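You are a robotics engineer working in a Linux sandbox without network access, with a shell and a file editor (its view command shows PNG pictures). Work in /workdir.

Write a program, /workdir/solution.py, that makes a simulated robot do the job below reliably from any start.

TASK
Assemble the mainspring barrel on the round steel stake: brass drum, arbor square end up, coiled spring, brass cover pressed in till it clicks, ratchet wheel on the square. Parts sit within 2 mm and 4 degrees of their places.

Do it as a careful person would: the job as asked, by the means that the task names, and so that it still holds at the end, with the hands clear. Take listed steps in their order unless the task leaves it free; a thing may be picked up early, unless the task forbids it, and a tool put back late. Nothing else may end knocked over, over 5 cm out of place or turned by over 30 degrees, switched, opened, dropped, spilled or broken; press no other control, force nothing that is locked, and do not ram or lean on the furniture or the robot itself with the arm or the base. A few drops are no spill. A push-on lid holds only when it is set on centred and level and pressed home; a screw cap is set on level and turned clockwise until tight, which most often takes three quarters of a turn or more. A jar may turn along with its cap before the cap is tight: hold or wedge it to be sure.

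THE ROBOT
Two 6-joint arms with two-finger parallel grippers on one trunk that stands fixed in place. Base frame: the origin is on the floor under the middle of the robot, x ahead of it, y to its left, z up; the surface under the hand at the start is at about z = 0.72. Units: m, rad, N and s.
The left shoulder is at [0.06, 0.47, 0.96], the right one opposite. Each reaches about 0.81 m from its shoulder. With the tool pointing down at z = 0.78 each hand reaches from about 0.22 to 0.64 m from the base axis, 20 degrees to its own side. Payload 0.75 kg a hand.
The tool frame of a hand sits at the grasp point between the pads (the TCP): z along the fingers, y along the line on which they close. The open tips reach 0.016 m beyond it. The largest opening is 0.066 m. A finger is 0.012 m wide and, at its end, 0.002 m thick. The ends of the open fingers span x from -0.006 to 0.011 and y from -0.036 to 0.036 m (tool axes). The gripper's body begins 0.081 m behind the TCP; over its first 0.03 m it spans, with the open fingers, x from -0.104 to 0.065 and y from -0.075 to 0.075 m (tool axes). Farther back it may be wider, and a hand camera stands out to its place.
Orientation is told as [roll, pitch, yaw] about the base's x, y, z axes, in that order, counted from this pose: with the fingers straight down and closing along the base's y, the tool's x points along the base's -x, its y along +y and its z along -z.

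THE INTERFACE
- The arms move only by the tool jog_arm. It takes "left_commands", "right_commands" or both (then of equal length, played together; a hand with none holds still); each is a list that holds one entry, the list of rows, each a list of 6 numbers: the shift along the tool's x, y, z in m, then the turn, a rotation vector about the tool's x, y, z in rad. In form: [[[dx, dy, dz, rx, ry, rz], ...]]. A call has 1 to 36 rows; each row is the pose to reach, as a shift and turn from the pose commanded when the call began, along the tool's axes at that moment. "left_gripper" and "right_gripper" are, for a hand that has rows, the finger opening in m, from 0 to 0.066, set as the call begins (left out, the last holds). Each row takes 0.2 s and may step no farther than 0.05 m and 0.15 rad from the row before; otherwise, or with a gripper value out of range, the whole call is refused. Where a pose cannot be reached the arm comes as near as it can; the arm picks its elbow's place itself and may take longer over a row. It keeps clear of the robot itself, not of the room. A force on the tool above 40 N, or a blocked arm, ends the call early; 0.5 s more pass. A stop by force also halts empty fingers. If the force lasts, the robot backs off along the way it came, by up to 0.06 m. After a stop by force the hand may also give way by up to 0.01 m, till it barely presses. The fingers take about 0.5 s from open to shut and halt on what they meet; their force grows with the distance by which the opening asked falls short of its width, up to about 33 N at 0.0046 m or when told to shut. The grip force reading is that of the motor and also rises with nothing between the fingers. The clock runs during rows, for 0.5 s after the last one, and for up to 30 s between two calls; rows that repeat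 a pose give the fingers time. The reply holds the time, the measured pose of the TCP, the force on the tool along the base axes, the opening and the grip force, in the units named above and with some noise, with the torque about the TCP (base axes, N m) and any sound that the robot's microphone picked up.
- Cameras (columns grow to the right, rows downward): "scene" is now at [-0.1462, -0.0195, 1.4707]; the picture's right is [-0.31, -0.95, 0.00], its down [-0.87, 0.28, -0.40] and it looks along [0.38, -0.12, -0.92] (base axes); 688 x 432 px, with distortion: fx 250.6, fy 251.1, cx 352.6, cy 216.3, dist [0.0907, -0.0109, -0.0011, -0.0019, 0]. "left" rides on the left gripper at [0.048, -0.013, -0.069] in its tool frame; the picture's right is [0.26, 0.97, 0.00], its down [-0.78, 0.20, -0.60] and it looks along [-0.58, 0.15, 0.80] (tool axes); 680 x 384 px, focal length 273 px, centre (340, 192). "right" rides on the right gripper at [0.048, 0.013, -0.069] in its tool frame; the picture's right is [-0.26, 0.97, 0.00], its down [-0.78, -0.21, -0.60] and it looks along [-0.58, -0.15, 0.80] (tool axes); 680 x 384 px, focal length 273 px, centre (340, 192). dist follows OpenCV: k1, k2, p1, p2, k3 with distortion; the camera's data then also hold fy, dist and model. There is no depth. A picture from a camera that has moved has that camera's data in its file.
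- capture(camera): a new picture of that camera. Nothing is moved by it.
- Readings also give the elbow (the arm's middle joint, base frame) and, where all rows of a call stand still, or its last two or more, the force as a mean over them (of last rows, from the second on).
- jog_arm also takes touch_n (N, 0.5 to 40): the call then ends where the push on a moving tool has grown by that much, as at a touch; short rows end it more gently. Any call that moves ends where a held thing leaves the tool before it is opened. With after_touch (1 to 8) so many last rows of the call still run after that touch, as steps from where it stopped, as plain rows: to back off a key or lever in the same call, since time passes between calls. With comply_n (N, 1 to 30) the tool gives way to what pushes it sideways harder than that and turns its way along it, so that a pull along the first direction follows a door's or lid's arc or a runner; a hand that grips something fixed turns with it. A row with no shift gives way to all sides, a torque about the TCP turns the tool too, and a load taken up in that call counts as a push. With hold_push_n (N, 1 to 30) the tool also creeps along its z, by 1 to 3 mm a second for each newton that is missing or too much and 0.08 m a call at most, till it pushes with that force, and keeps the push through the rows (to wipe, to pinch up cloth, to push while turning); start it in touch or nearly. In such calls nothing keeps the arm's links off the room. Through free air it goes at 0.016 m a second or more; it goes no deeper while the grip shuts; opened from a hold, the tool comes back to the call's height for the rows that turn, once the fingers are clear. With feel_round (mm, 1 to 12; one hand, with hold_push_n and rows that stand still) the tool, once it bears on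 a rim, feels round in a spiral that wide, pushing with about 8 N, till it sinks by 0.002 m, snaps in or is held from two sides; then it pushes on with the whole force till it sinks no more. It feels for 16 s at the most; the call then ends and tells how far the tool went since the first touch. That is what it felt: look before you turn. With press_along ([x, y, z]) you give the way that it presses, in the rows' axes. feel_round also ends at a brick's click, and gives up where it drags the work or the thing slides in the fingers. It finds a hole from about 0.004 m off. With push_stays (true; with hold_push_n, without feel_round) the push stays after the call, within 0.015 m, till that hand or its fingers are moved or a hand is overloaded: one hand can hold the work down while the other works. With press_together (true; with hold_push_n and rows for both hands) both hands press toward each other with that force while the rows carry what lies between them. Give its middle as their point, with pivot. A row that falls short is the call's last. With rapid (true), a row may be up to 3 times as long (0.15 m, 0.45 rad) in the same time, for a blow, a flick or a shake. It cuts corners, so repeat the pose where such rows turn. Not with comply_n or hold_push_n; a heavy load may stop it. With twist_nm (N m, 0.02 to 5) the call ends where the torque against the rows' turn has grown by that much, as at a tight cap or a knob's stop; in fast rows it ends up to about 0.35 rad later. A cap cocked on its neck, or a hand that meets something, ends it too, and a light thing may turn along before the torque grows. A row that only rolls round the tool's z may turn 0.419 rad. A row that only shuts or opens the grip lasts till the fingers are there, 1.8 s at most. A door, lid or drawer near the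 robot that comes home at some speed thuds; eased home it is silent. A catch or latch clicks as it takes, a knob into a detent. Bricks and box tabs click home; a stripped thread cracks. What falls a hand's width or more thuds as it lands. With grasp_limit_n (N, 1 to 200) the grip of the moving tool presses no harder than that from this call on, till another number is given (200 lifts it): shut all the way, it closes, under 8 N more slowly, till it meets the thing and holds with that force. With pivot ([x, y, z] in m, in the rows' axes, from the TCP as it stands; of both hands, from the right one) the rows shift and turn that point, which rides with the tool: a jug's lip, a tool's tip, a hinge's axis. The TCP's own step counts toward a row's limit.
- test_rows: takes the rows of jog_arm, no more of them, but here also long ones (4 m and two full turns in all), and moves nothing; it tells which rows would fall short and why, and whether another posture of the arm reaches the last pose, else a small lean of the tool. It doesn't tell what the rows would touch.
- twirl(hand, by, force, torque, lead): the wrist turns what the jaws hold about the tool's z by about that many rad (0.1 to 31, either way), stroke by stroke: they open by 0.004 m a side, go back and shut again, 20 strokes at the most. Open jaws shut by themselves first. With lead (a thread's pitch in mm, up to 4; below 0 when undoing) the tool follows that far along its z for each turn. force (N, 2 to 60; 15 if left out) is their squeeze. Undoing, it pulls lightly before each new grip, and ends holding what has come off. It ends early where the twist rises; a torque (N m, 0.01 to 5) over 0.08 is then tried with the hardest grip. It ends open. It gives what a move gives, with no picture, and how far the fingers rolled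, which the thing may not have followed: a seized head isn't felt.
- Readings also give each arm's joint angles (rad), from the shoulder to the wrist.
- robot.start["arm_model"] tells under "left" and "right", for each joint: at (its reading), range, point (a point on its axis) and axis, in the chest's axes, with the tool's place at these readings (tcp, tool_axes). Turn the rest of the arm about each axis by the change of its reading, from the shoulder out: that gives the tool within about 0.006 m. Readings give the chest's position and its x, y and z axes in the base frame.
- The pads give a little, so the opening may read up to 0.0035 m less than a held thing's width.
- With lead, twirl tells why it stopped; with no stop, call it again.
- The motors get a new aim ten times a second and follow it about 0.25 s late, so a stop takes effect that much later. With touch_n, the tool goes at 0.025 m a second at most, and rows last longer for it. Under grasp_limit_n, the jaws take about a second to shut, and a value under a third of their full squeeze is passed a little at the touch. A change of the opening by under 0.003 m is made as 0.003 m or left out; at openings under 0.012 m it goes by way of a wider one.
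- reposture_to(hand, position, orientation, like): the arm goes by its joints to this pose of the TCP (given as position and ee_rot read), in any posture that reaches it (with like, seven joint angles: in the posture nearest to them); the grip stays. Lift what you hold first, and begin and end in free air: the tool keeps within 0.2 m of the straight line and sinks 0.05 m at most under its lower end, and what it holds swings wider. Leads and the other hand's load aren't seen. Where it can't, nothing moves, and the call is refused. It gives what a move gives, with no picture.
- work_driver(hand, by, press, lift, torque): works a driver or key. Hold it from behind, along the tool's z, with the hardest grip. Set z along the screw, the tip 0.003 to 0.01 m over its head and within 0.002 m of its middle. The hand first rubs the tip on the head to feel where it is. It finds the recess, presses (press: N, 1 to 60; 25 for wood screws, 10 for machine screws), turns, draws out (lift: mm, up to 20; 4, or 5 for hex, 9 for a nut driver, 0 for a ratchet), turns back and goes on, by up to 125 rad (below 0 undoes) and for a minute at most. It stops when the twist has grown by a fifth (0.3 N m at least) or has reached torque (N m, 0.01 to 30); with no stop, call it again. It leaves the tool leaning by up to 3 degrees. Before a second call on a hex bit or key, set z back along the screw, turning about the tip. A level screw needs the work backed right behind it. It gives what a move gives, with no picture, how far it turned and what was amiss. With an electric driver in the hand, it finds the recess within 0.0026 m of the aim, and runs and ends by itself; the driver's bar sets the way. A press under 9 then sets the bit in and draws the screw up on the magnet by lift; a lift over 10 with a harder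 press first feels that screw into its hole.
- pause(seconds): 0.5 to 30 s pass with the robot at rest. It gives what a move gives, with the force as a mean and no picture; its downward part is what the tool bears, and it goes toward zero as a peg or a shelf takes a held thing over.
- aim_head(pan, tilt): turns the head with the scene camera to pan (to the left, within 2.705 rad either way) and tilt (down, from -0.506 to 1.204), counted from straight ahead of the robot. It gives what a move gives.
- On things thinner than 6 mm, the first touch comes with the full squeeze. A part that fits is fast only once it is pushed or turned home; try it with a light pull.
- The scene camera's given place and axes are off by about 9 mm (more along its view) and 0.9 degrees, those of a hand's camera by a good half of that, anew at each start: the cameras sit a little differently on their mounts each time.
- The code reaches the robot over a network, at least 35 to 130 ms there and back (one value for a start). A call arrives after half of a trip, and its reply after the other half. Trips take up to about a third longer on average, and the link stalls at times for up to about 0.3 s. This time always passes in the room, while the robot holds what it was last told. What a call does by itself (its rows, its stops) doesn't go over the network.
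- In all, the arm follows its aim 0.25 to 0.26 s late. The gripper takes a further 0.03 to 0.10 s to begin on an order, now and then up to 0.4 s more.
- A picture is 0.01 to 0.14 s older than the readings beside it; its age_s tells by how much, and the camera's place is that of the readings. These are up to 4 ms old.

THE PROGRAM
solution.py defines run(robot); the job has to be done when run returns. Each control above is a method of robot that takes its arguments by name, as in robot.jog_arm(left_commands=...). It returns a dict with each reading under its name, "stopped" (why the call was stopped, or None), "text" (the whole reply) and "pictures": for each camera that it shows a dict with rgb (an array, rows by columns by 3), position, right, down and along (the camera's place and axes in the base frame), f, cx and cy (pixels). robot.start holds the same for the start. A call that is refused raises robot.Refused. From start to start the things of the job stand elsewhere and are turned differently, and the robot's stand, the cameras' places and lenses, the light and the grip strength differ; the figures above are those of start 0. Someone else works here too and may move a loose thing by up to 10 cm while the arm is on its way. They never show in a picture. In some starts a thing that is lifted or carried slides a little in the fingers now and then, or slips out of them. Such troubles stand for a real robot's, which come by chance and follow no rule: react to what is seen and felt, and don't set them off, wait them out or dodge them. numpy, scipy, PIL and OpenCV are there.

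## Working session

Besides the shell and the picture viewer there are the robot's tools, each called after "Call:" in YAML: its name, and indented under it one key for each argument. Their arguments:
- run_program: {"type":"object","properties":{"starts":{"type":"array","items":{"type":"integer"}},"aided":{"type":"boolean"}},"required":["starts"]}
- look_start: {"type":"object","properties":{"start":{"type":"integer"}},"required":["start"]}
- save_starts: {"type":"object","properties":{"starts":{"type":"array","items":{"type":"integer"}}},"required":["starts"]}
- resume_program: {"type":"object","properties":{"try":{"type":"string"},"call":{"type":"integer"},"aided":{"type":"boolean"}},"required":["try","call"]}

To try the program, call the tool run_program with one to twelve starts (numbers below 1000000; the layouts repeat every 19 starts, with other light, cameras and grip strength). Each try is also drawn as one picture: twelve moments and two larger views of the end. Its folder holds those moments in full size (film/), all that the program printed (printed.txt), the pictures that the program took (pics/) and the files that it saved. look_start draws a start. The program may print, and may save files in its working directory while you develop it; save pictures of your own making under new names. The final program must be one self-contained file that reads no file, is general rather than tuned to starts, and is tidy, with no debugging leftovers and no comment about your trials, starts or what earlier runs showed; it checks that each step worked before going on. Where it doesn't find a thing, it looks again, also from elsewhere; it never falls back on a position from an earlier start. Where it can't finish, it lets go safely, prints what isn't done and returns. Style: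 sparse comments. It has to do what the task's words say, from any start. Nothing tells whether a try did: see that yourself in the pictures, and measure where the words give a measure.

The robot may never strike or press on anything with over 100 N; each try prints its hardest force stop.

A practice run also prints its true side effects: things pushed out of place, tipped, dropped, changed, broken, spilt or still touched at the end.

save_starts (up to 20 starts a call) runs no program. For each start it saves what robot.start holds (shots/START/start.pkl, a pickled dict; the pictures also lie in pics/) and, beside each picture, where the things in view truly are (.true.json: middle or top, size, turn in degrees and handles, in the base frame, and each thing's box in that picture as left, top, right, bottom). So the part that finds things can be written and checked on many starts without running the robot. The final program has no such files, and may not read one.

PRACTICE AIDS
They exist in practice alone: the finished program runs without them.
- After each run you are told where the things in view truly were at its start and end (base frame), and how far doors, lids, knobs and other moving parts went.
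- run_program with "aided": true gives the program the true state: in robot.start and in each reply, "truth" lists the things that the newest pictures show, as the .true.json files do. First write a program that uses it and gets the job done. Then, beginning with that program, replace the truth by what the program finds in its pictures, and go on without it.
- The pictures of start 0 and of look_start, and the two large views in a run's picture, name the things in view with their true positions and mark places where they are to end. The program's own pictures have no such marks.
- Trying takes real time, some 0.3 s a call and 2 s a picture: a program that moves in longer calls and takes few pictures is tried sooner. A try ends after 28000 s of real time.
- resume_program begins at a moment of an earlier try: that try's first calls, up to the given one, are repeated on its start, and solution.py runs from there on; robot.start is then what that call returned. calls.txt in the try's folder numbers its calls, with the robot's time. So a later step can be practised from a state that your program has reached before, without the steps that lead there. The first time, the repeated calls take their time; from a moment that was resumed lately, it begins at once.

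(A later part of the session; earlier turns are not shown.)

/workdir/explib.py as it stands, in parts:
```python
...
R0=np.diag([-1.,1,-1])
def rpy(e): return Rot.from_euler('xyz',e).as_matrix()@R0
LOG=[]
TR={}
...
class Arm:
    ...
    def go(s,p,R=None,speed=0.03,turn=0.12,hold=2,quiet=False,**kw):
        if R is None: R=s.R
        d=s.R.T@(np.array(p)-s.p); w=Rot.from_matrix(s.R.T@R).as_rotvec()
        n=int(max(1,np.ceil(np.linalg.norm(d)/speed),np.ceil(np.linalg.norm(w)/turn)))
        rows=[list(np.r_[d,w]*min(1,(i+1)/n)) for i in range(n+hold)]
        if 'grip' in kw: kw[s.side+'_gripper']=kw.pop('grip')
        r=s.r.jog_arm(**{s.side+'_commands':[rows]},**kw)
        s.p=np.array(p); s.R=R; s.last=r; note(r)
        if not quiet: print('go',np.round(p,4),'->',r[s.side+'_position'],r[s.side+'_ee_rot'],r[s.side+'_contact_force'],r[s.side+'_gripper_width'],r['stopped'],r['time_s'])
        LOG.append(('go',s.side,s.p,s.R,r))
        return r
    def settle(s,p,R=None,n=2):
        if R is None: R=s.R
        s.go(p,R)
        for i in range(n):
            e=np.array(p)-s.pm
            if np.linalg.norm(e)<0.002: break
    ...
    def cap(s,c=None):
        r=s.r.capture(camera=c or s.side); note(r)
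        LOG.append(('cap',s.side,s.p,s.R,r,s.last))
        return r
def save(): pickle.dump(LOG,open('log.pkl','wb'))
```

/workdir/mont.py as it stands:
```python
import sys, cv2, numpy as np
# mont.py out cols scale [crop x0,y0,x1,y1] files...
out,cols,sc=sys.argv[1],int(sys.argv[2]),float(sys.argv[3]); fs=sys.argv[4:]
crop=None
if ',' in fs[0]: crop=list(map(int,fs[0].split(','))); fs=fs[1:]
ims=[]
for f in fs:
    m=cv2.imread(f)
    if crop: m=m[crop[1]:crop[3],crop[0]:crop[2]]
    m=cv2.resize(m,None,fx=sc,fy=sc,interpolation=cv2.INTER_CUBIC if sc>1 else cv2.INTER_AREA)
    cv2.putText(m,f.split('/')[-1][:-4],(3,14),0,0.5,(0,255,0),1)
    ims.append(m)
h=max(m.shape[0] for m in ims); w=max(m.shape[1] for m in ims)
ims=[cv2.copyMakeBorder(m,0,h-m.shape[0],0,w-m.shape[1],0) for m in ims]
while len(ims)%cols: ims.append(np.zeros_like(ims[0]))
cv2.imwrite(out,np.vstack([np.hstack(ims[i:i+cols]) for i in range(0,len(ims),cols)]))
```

```bash
cd /workdir; cut -c1-400 runs/003_start0/printed.txt | head -24; python3 -c "
import pickle
L=pickle.load(open('runs/003_start0/log.pkl','rb'))
for e in L:
    if e[0]=='go':
        t=e[4]['text'].split('\n')
        x=[l for l in t if not any(l.startswith(k) for k in ['time_s','left_','right_','chest','head','left joints allow','right joints allow'])]
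        if x: print(e[2],x)
"
```

```text
go [ 0.35 -0.35  1.  ] -> [0.3517, -0.3473, 0.9965] [-0.002, 0.016, 0.0] [5.8, 2.5, 0.1] 0.066 None 2.6
go [0.33 0.15 0.9 ] -> [0.3331, 0.1478, 0.906] [-0.007, -0.009, 0.002] [1.4, -0.8, 2.6] 0.066 None 4.5
go [0.33 0.15 0.89] -> [0.333, 0.1479, 0.8965] [-0.007, -0.009, 0.002] [2.4, -1.4, 3.1] 0.066 None 5.7
go [0.315 0.176 0.86 ] -> [0.3155, 0.1763, 0.8533] [0.003, 0.019, -1.002] [5.0, -5.6, -1.6] 0.066 None 8.6
go [0.315 0.176 0.761] -> [0.3179, 0.1723, 0.7678] [0.007, -0.016, -1.004] [0.3, -0.9, 2.1] 0.066 None 10.3
go [0.315 0.176 0.761] -> [0.3161, 0.1769, 0.7637] [0.002, 0.49, -1.0] [-4.2, 6.0, 1.6] 0.066 None 12.3
go [0.3177 0.1718 0.775 ] -> [0.3174, 0.1709, 0.7699] [0.009, -0.479, -1.027] [4.1, -4.2, -5.4] 0.066 None 15.3
go [0.3177 0.1718 0.785 ] -> [0.3209, 0.1672, 0.7923] [0.007, -0.813, -1.007] [0.6, -1.6, 2.8] 0.066 None 17.2
go [0.315 0.176 0.86 ] -> [0.3124, 0.1778, 0.8083] [-0.007, -0.569, -0.991] [0.6, 1.0, -1.4] 0.066 None 18.6
go [0.405 0.2   0.86 ] -> [0.3152, 0.1778, 0.8093] [-0.007, -0.555, -0.995] [0.7, 0.6, -1.3] 0.066 None 19.3
go [0.405 0.2   0.805] -> [0.3364, 0.1513, 0.7739] [0.005, -0.576, -0.997] [-2.8, 3.3, 3.1] 0.066 None 20.7
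go [0.405 0.2   0.805] -> [0.3355, 0.1499, 0.7737] [0.0, -0.553, -0.998] [-2.5, 4.1, 1.7] 0.066 None 21.5
go [0.4077 0.1958 0.802 ] -> [0.3434, 0.1427, 0.7817] [-0.026, -1.007, -0.986] [0.3, -1.4, 1.2] 0.066 None 23.5
go [0.4077 0.1958 0.799 ] -> [0.346, 0.1412, 0.782] [-0.069, -1.096, -0.95] [2.1, -2.4, 0.9] 0.066 None 24.6
go [0.405 0.2   0.86 ] -> [0.3277, 0.1718, 0.8218] [-0.056, -0.553, -0.981] [-0.3, 0.5, -2.9] 0.066 None 26.8
go [0.44 0.11 0.86] -> [0.3647, 0.0807, 0.8615] [-0.26, -0.126, 0.01] [-5.6, 5.4, -0.9] 0.066 None 29.6
go [0.44  0.11  0.753] -> [0.3783, 0.0545, 0.7575] [-0.253, -0.119, 0.014] [-3.6, 6.0, 0.9] 0.066 None 31.3
go [0.44  0.11  0.753] -> [0.3772, 0.0515, 0.7587] [-0.274, 0.36, -0.122] [-7.7, 6.6, 2.1] 0.066 None 33.4
go [0.445 0.11  0.775] -> [0.3804, 0.0599, 0.7672] [-0.297, -0.593, 0.152] [3.5, -5.3, -3.8] 0.066 None 36.2
go [0.445 0.11  0.785] -> [0.382, 0.0566, 0.7948] [-0.434, -0.883, 0.321] [0.5, -0.1, 2.7] 0.066 None 37.8
go [0.44 0.11 0.86] -> [0.3621, 0.0834, 0.843] [-0.248, -0.396, 0.082] [-0.6, 0.8, -5.1] 0.066 None 39.8
go [0.42 0.   0.86] -> [0.3459, -0.025, 0.8882] [-0.255, -0.128, 0.012] [-4.5, 7.2, -0.3] 0.066 None 41.5
go [0.42  0.    0.768] -> [0.3558, -0.0472, 0.7991] [-0.25, -0.124, 0.009] [-4.3, 8.9, 1.6] 0.066 None 43.3
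go [0.42  0.    0.768] -> [0.3552, -0.052, 0.7992] [-0.276, 0.354, -0.119] [-5.1, 5.3, 1.7] 0.066 None 45.3
[0.315 0.176 0.86 ] ["left hand out of reach, approached as far as the arm can: row 3 (row 3: the arm can't take that pose from this posture; short by 0.012 m and 0.087 rad)"]
[0.405 0.2   0.86 ] ["left hand out of reach, approached as far as the arm can: row 1 (row 1: the arm can't take that pose from this posture; short by 0.019 m and 0.052 rad)"]
[0.405 0.2   0.805] ["left hand out of reach, approached as far as the arm can: row 1 (row 1: the arm can't take that pose from this posture; short by 0.001 m and 0.07 rad)"]
[0.40770151 0.19579265 0.802     ] ['left hand out of reach, approached as far as the arm can: row 5 (row 5: joint 6 at its end (1 is at the shoulder); short by 0.002 m and 0.122 rad)']
[0.40770151 0.19579265 0.799     ] ['left hand out of reach, approached as far as the arm can: row 2 (row 2: joint 6 at its end (1 is at the shoulder); short by 0.003 m and 0.105 rad)']
[ 0.32270151 -0.09179265  0.785     ] ["right hand out of reach, approached as far as the arm can: row 2 (row 2: the arm can't take that pose from this posture; short by 0.005 m and 0.14 rad)"]
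[ 0.32  -0.096  0.86 ] ["right hand out of reach, approached as far as the arm can: row 1 (row 1: the arm can't take that pose from this posture; short by 0.014 m and 0.087 rad)"]
[ 0.33  -0.326  0.749] ['stops so far: 1, the hardest at 73 N', 'stopped in row 2 (right hand): the force on the tool passed its limit at 73 N (the readings are from after the stop); the commanded pose is now the measured one']
[ 0.33  -0.326  0.749] ['stops so far: 1, the hardest at 73 N']
[ 0.33438791 -0.32360287  0.775     ] ['stops so far: 1, the hardest at 73 N']
[ 0.33438791 -0.32360287  0.785     ] ['stops so far: 1, the hardest at 73 N']
[ 0.33  -0.326  0.86 ] ['stops so far: 1, the hardest at 73 N']
```

```bash
cd /workdir; P=runs/003_start0/pics; ls $P/*.png | tr '\n' ' '; python3 mont.py tmp/a.png 2 2 170,20,510,260 $(ls $P/*left.png | sed -n 3,6p) $(ls $P/*right.png | sed -n 2p) $(ls $P/*right.png | sed -n 4p)
```

```text
runs/003_start0/pics/000_left.png runs/003_start0/pics/000_right.png runs/003_start0/pics/000_scene.png runs/003_start0/pics/005_left.png runs/003_start0/pics/006_scene.png runs/003_start0/pics/009_left.png runs/003_start0/pics/012_left.png runs/003_start0/pics/014_left.png runs/003_start0/pics/016_left.png runs/003_start0/pics/021_left.png runs/003_start0/pics/023_left.png runs/003_start0/pics/025_left.png runs/003_start0/pics/028_left.png runs/003_start0/pics/033_left.png runs/003_start0/pics/035_left.png runs/003_start0/pics/038_left.png runs/003_start0/pics/040_left.png runs/003_start0/pics/045_left.png runs/003_start0/pics/047_left.png runs/003_start0/pics/050_left.png runs/003_start0/pics/052_left.png runs/003_start0/pics/058_right.png runs/003_start0/pics/061_right.png runs/003_start0/pics/063_right.png runs/003_start0/pics/065_right.png runs/003_start0/pics/070_right.png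 runs/003_start0/pics/072_right.png runs/003_start0/pics/075_right.png runs/003_start0/pics/077_right.png 
```

View /workdir/tmp/a.png

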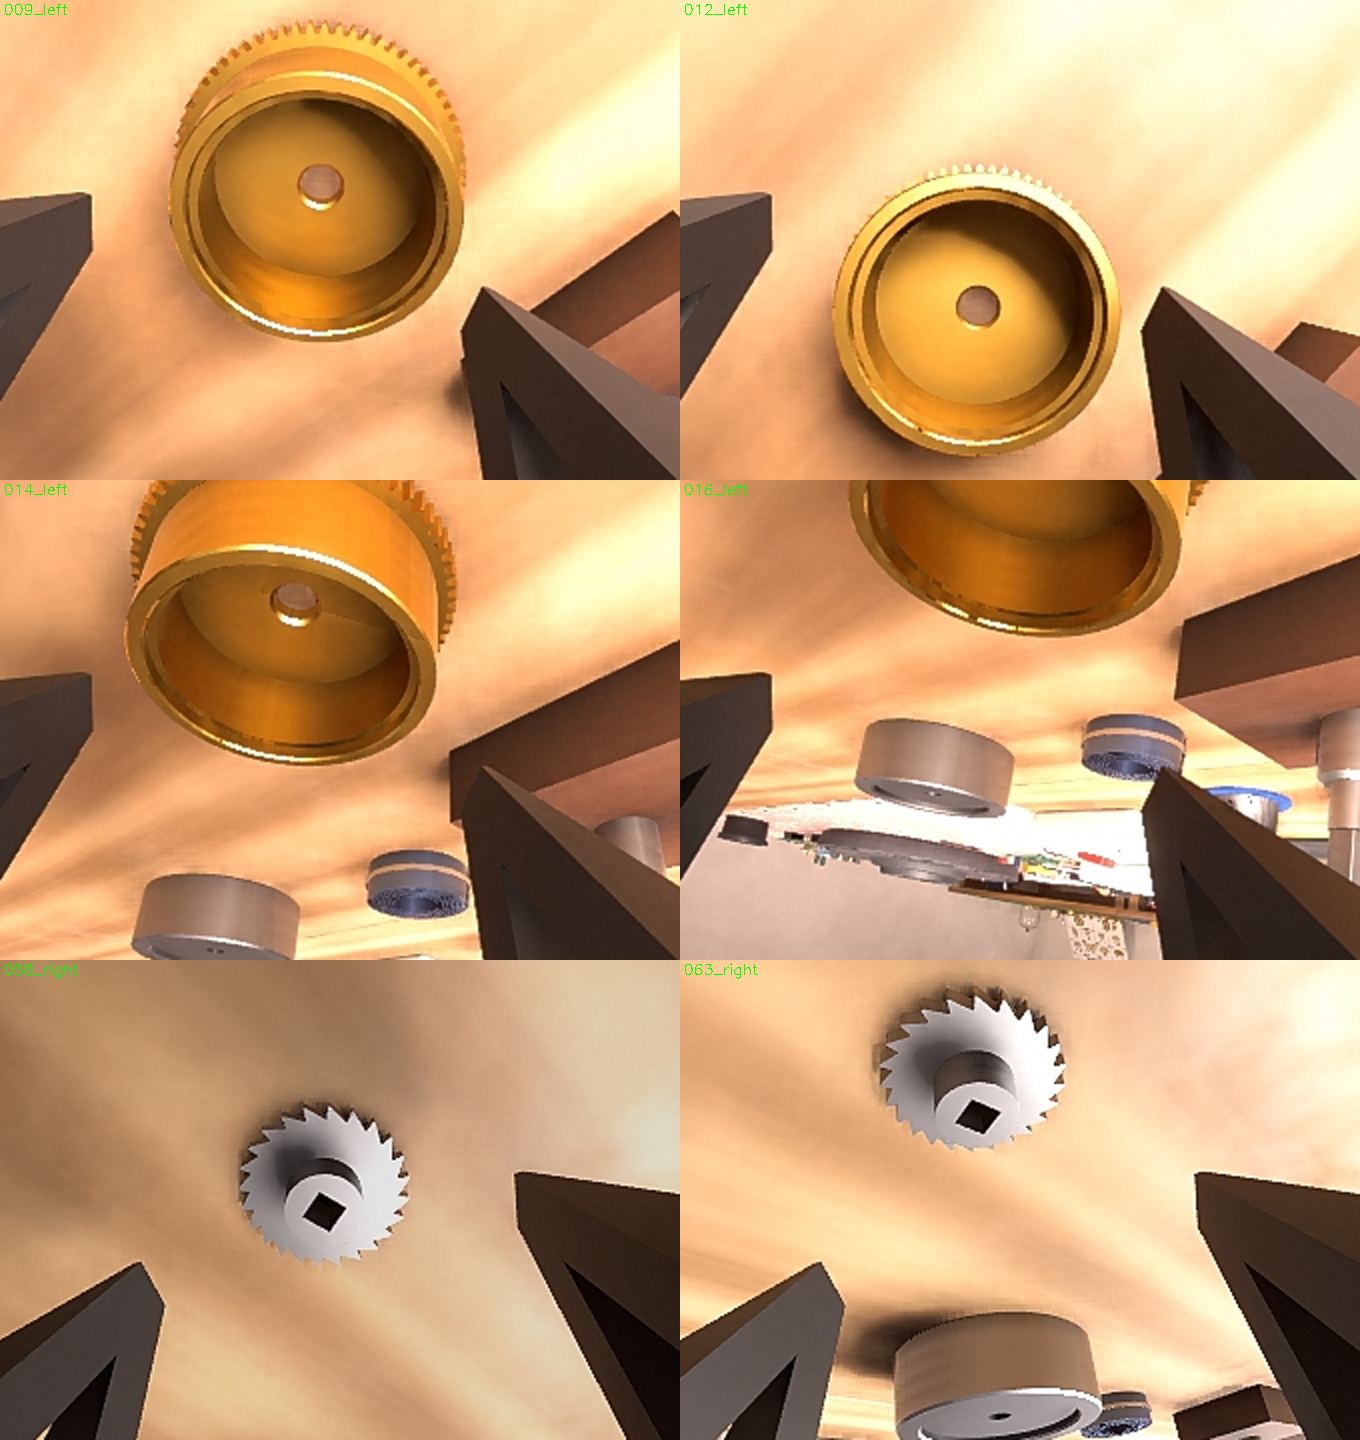

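```bash
cd /workdir; python3 - <<'EOF'
s=open('explib.py').read()
s=s.replace("""        LOG.append(('go',s.side,s.p,s.R,r))
        return r
    def settle""","""        LOG.append(('go',s.side,s.p,s.R,r))
        if 'out of reach' in r['text'] or r['stopped']:
            print('SHORT',r['text'].split('\\n')[-1])
            s.p=s.pm; s.R=s.Rm
        return r
    def settle""")
open('explib.py','w').write(s)
EOF
cat > solution.py <<'EOF'
import sys; sys.path.insert(0,'/workdir')
from explib import *
def run(robot):
    L=Arm(robot,'left'); Rr=Arm(robot,'right')
    r=Rr.go([0.35,-0.35,1.0],R0)
    L.go([0.33,0.15,0.9],R0); L.go([0.33,0.15,0.89],R0); L.cap(); L.cap('scene')
    def views(A,n,yaws,pit=-0.45):
        c=np.array(TR[n]['centre']); top=TR[n]['foot_top_z'][1]
        for yaw in yaws:
            Z=Rot.from_euler('z',yaw).as_matrix()
            A.go([c[0],c[1],0.86],rpy([0,0,yaw]))
            A.go([c[0],c[1],top+0.02],rpy([0,0,yaw])); A.cap()
            A.go(np.array([c[0],c[1],top+0.02])+Z@[0.0,0,0],rpy([0,0.5,yaw])); A.cap()
            A.go(np.array([c[0],c[1],max(top+0.0,0.765)])+Z@[-0.02,0,0],rpy([0,pit,yaw])); A.cap()
            A.go([c[0],c[1],0.86],rpy([0,0,yaw]))
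    c=np.array(TR['barrel arbor']['centre'])
    for yaw in (0,0.8):
        Z=Rot.from_euler('z',yaw).as_matrix()
        L.go([c[0],c[1],0.86],rpy([0,0,yaw]))
        L.go([c[0],c[1],0.785],rpy([0,0,yaw])); L.cap()
        L.go([c[0],c[1],0.78],rpy([0,-0.4,yaw])); L.cap()
        L.go([c[0],c[1],0.772],rpy([0,-0.7,yaw])); L.cap()
        L.go([c[0],c[1],0.79],rpy([0,0.5,yaw])); L.cap()
        L.go([c[0],c[1],0.86],rpy([0,0,yaw]))
    views(L,'coiled mainspring',[0])
    views(L,'round steel stake',[0,-1.2])
    L.go([0.36,0.1,0.86],R0)
    for g in (0.052,0.042,0.03,0.016,0.008,0.0,0.066):
        L.go(L.p,grip=g,hold=4); L.cap()
    L.go([0.35,0.3,1.0],R0)
    views(Rr,'barrel cover',[0.0])
    save()
EOF
```

```text
(no output)
```

Call:
run_program:
  starts: [0]
  aided: true

```text
start 0: the program ran to its end; ended at 88 s after 73 calls; force stops 0; side effects: none; picture: runs/004_start0/film.png
truly, at the start (base frame, m): toothed barrel drum middle [0.315, 0.176, 0.731], turned 76.0 degrees; barrel arbor middle [0.405, 0.2, 0.758], turned -85.0 degrees; coiled mainspring middle [0.44, 0.11, 0.727], turned 66.0 degrees; ratchet wheel middle [0.32, -0.096, 0.726], turned 10.0 degrees; barrel cover middle [0.33, -0.326, 0.725], turned 128.0 degrees; arbor block middle [0.405, 0.2, 0.731], turned -85.0 degrees; round steel stake middle [0.42, 0.0, 0.735], turned -90.0 degrees; solder reel middle [0.545, 0.105, 0.732], turned 90.0 degrees; socket switch middle [0.578, -0.016, 0.751], turned to -12.0 degrees (shut -12.0, open 12.0); steel parts tray middle [0.56, 0.225, 0.729], turned 92.0 degrees; soldering iron rest middle [0.67, 0.13, 0.736], turned 90.0 degrees; lighter button middle [0.687, -0.162, 0.725], slid to -0.0 (shut 0.0,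 open 0.004)
truly, at the end (base frame, m): toothed barrel drum middle [0.283, 0.099, 0.731], turned 74.0 degrees; barrel arbor middle [0.405, 0.2, 0.758], turned -85.0 degrees; coiled mainspring middle [0.44, 0.11, 0.727], turned 66.0 degrees; ratchet wheel middle [0.32, -0.096, 0.726], turned 10.0 degrees; barrel cover middle [0.33, -0.326, 0.725], turned 128.0 degrees; arbor block middle [0.405, 0.2, 0.731], turned -85.0 degrees; steel parts tray middle [0.56, 0.225, 0.729], turned 92.0 degrees; round steel stake middle [0.42, 0.0, 0.735], turned -89.0 degrees; solder reel middle [0.545, 0.105, 0.732], turned 90.0 degrees; movement cover middle [0.706, -0.357, 0.722], turned 19.0 degrees; socket switch middle [0.578, -0.016, 0.751], turned to -12.0 degrees (shut -12.0, open 12.0); lighter button middle [0.687, -0.162, 0.725], slid to -0.0 (shut 0.0, open 0.004); large plain gear middle [0.739, -0.302, 0.721], turned 90.0 degrees
truly, parts that move: socket switch turns from -12 (shut) to 12 (open) degrees: -12 at the start, -12 to -12 on the way, -12 at the end; lighter button slides from 0 (shut) to 4 (open) mm: -0 at the start, -0 to -0 on the way, -0 at the end
0.42 0.   0.77] -> [0.422, -0.002, 0.776] [-0.004, -0.014, 0.002] [-1.8, 1.0, 2.3] 0.066 None 44.0
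go [0.42 0.   0.77] -> [0.4191, -0.0002, 0.7742] [-0.007, 0.084, 0.004] [-6.1, 8.6, 2.4] 0.066 None 45.0
SHORT head pan, tilt: [-0.311, 1.161]
go [0.4   0.    0.765] -> [0.4102, 0.0029, 0.7697] [0.005, -0.466, -0.019] [7.7, -7.9, 9.0] 0.066 None 47.0
go [0.42 0.   0.86] -> [0.4186, 0.002, 0.858] [0.003, 0.0, -0.004] [-8.4, 10.2, -1.2] 0.066 None 49.1
go [0.42 0.   0.86] -> [0.4187, 0.0026, 0.8568] [0.002, 0.007, -1.2] [-8.9, 10.6, -1.3] 0.066 None 52.0
go [0.42 0.   0.77] -> [0.4195, 0.0005, 0.772] [0.005, -0.003, -1.203] [2.1, -3.2, 2.2] 0.066 None 53.6
go [0.42 0.   0.77] -> [0.4173, 0.0038, 0.7681] [-0.004, 0.068, -1.204] [-8.5, 11.8, 1.1] 0.066 None 54.6
SHORT head pan, tilt: [-0.311, 1.161]
go [0.4128 0.0186 0.765 ] -> [0.4101, 0.0112, 0.7649] [0.01, -0.457, -1.222] [5.1, -9.2, 2.4] 0.066 None 56.6
go [0.42 0.   0.86] -> [0.4204, -0.0001, 0.8599] [0.007, -0.007, -1.204] [-8.5, 11.4, -1.4] 0.066 None 58.4
go [0.36 0.1  0.86] -> [0.3577, 0.1015, 0.8462] [0.019, 0.01, 0.0] [5.6, -7.9, -0.8] 0.066 None 61.4
go [0.36 0.1  0.86] -> [0.3576, 0.1015, 0.8464] [0.019, 0.01, 0.0] [3.3, -4.5, -2.8] 0.052 None 63.1
go [0.36 0.1  0.86] -> [0.3575, 0.1015, 0.8467] [0.019, 0.01, 0.002] [3.9, -3.9, -1.7] 0.0422 None 64.8
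go [0.36 0.1  0.86] -> [0.3576, 0.1016, 0.8472] [0.018, 0.012, 0.002] [3.2, -3.8, -1.7] 0.0299 None 66.6
go [0.36 0.1  0.86] -> [0.3575, 0.1023, 0.8475] [0.021, 0.011, 0.002] [2.1, -1.7, -1.2] 0.016 None 68.4
go [0.36 0.1  0.86] -> [0.3574, 0.1022, 0.8477] [0.021, 0.011, 0.002] [2.7, -4.0, -0.8] 0.0082 None 70.2
go [0.36 0.1  0.86] -> [0.3573, 0.1023, 0.8479] [0.019, 0.012, 0.004] [3.6, -3.6, -1.0] 0.0 None 72.1
go [0.36 0.1  0.86] -> [0.3569, 0.1027, 0.8483] [0.023, 0.014, 0.002] [-3.7, 3.2, 0.2] 0.066 None 74.5
go [0.35 0.3  1.  ] -> [0.35, 0.2959, 0.992] [-0.002, 0.002, 0.002] [5.9, -4.5, 0.3] 0.066 None 77.3
go [ 0.33  -0.326  0.86 ] -> [0.3318, -0.324, 0.8626] [0.012, -0.012, 0.002] [0.3, 0.1, 2.7] 0.066 None 79.3
go [ 0.33  -0.326  0.751] -> [0.333, -0.321, 0.7533] [0.014, -0.01, -0.005] [0.9, 0.6, 3.3] 0.066 None 81.0
go [ 0.33  -0.326  0.751] -> [0.3287, -0.3221, 0.7535] [0.014, 0.489, 0.008] [-4.9, -2.6, 1.4] 0.066 None 83.0
go [ 0.31  -0.326  0.765] -> [0.3104, -0.3225, 0.763] [0.007, -0.441, -0.005] [3.6, 2.4, -2.7] 0.066 None 85.9
go [ 0.33  -0.326  0.86 ] -> [0.3248, -0.3257, 0.8539] [-0.003, 0.014, 0.002] [-0.9, -0.1, -4.5] 0.066 None 88.0
```

```bash
cd /workdir; P=runs/004_start0/pics; ls $P/*.png | xargs -n1 basename | tr '\n' ' '; grep -c SHORT runs/004_start0/printed.txt; python3 mont.py tmp/a.png 4 2 255,0,425,260 $(ls $P/*left.png | sed -n 3,10p)
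```

```text
000_left.png 000_right.png 000_scene.png 005_left.png 006_scene.png 009_left.png 012_left.png 014_left.png 016_left.png 021_left.png 024_left.png 026_left.png 028_left.png 033_left.png 036_left.png 038_left.png 043_left.png 045_left.png 047_left.png 052_left.png 055_left.png 057_left.png 062_left.png 064_left.png 067_left.png 069_left.png 071_left.png 074_left.png 076_left.png 081_right.png 084_right.png 086_right.png 2
```

View /workdir/tmp/a.png

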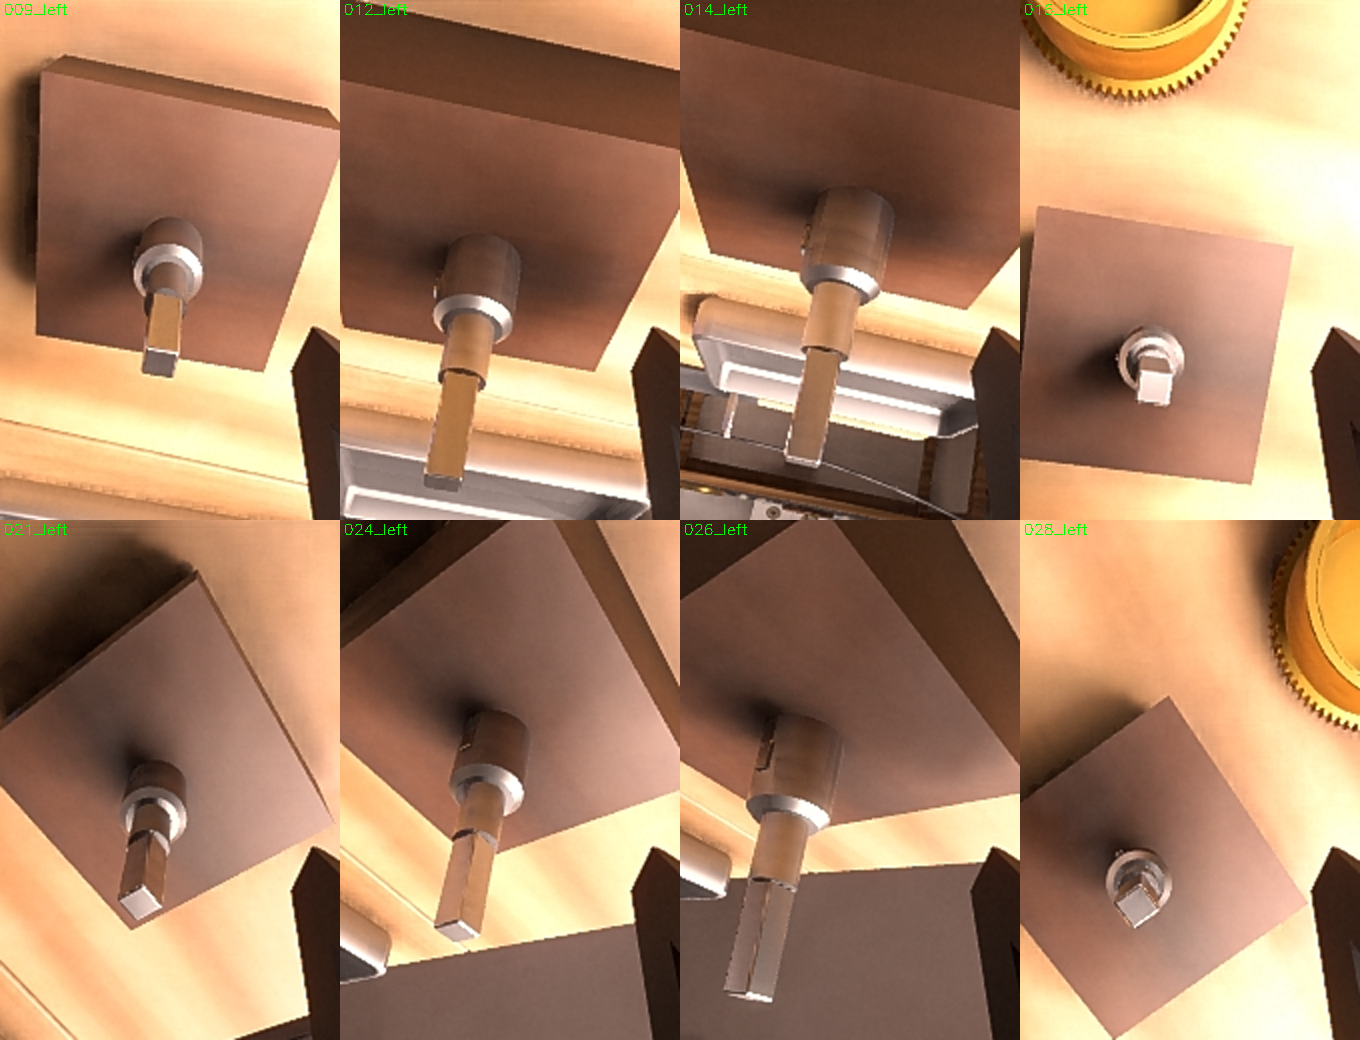

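```bash
cd /workdir; P=runs/004_start0/pics; python3 mont.py tmp/a.png 3 2 220,10,450,240 $P/033_left.png $P/036_left.png $P/038_left.png $P/043_left.png $P/047_left.png $P/052_left.png $P/081_right.png $P/084_right.png $P/086_right.png; python3 mont.py tmp/b.png 2 1 $P/062_left.png $P/067_left.png $P/069_left.png $P/074_left.png
```

```text
(no output)
```

View /workdir/tmp/a.png

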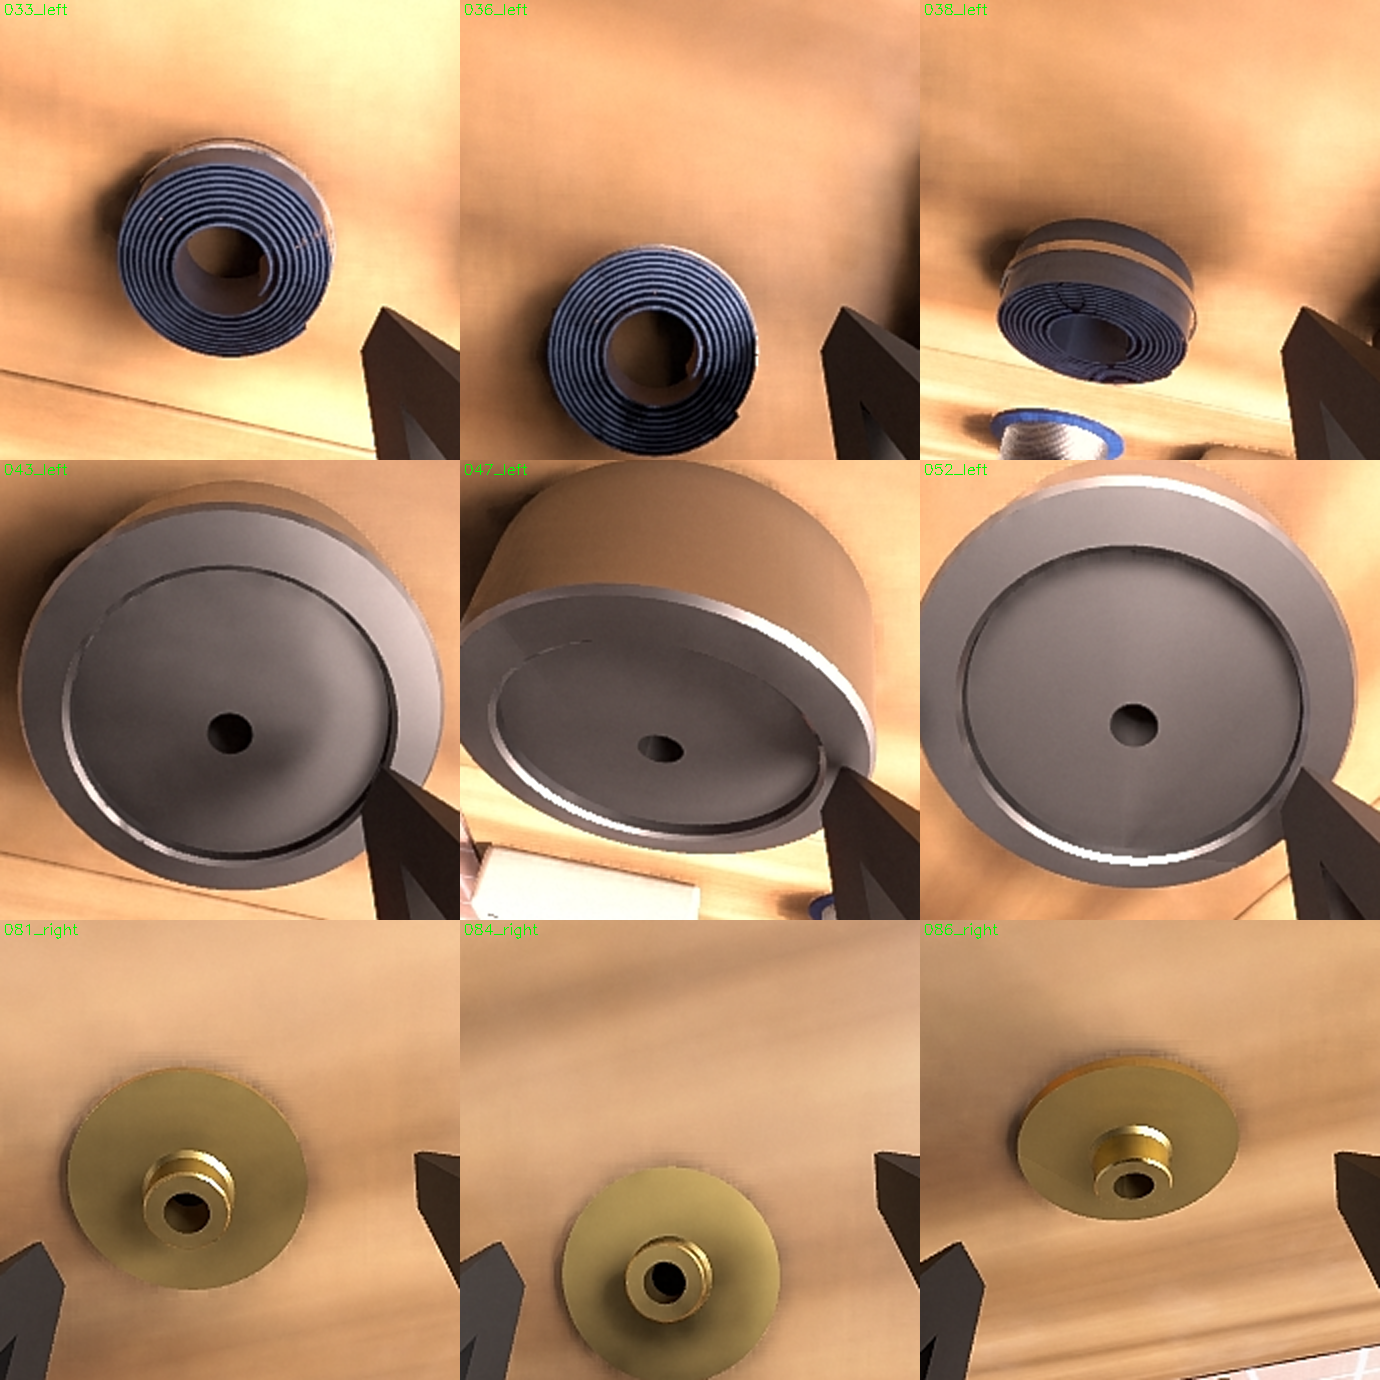

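View /workdir/tmp/b.png

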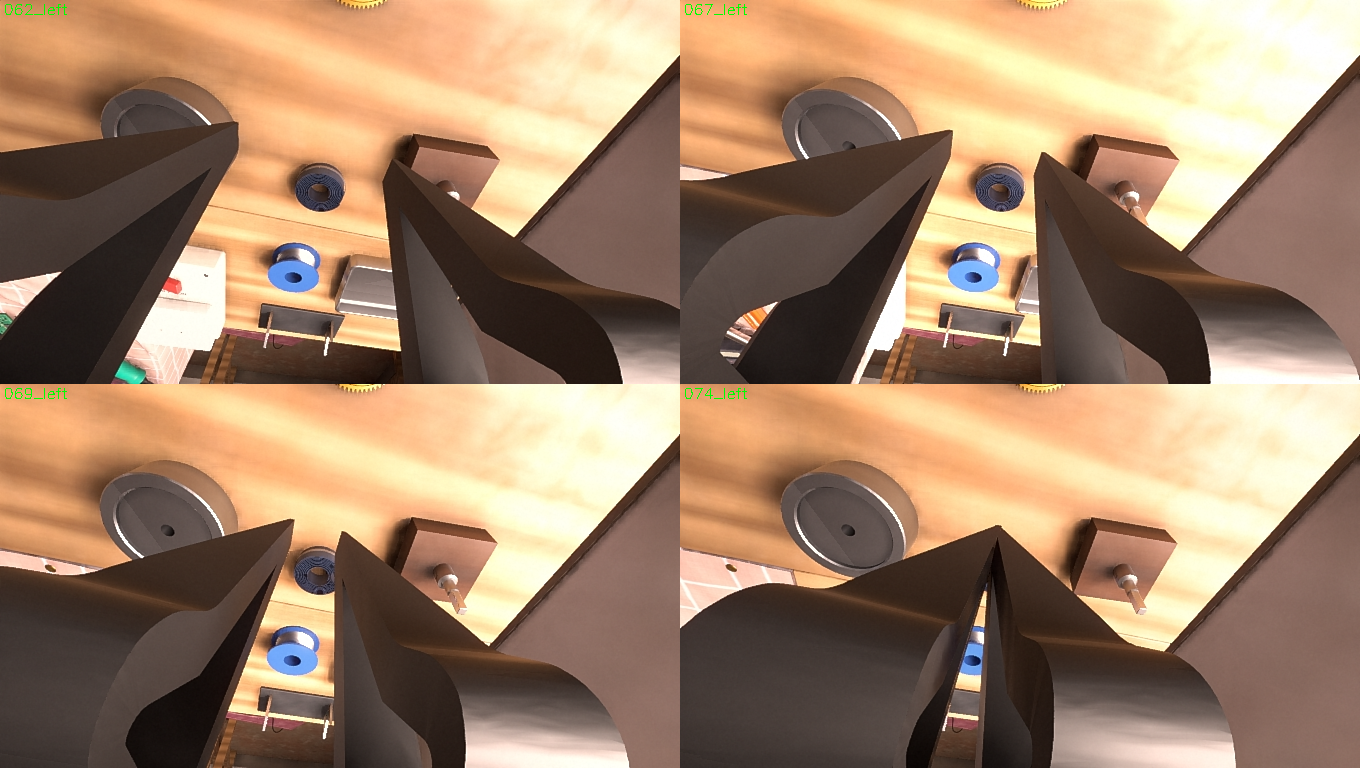

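```bash
cd /workdir; cat > zoom.py <<'EOF'
import cv2, numpy as np
def zoom(f,x0,y0,x1,y1,sc,gam=1.0,step=10):
    m=cv2.imread(f) if isinstance(f,str) else f
    m=(255*(m/255.)**gam).astype(np.uint8)
    m=cv2.resize(m[y0:y1,x0:x1],None,fx=sc,fy=sc,interpolation=cv2.INTER_CUBIC)
    for x in range(-(-x0//step)*step,x1,step):
        X=int((x-x0+0.5)*sc); cv2.line(m,(X,0),(X,6),(0,255,0)); 
        if x%(2*step)==0: cv2.putText(m,str(x),(X-12,18),0,0.4,(0,255,0))
    for y in range(-(-y0//step)*step,y1,step):
        Y=int((y-y0+0.5)*sc); cv2.line(m,(0,Y),(6,Y),(0,255,0)); cv2.putText(m,str(y),(8,Y+4),0,0.4,(0,255,0))
    return m
EOF
python3 -c "
from zoom import *
P='runs/004_start0/pics/'
cv2.imwrite('tmp/a.png',np.vstack([zoom(P+'076_left.png',140,105,470,230,4,0.55),zoom(P+'069_left.png',140,105,470,230,4,0.55)]))
"
```

```text
(no output)
```

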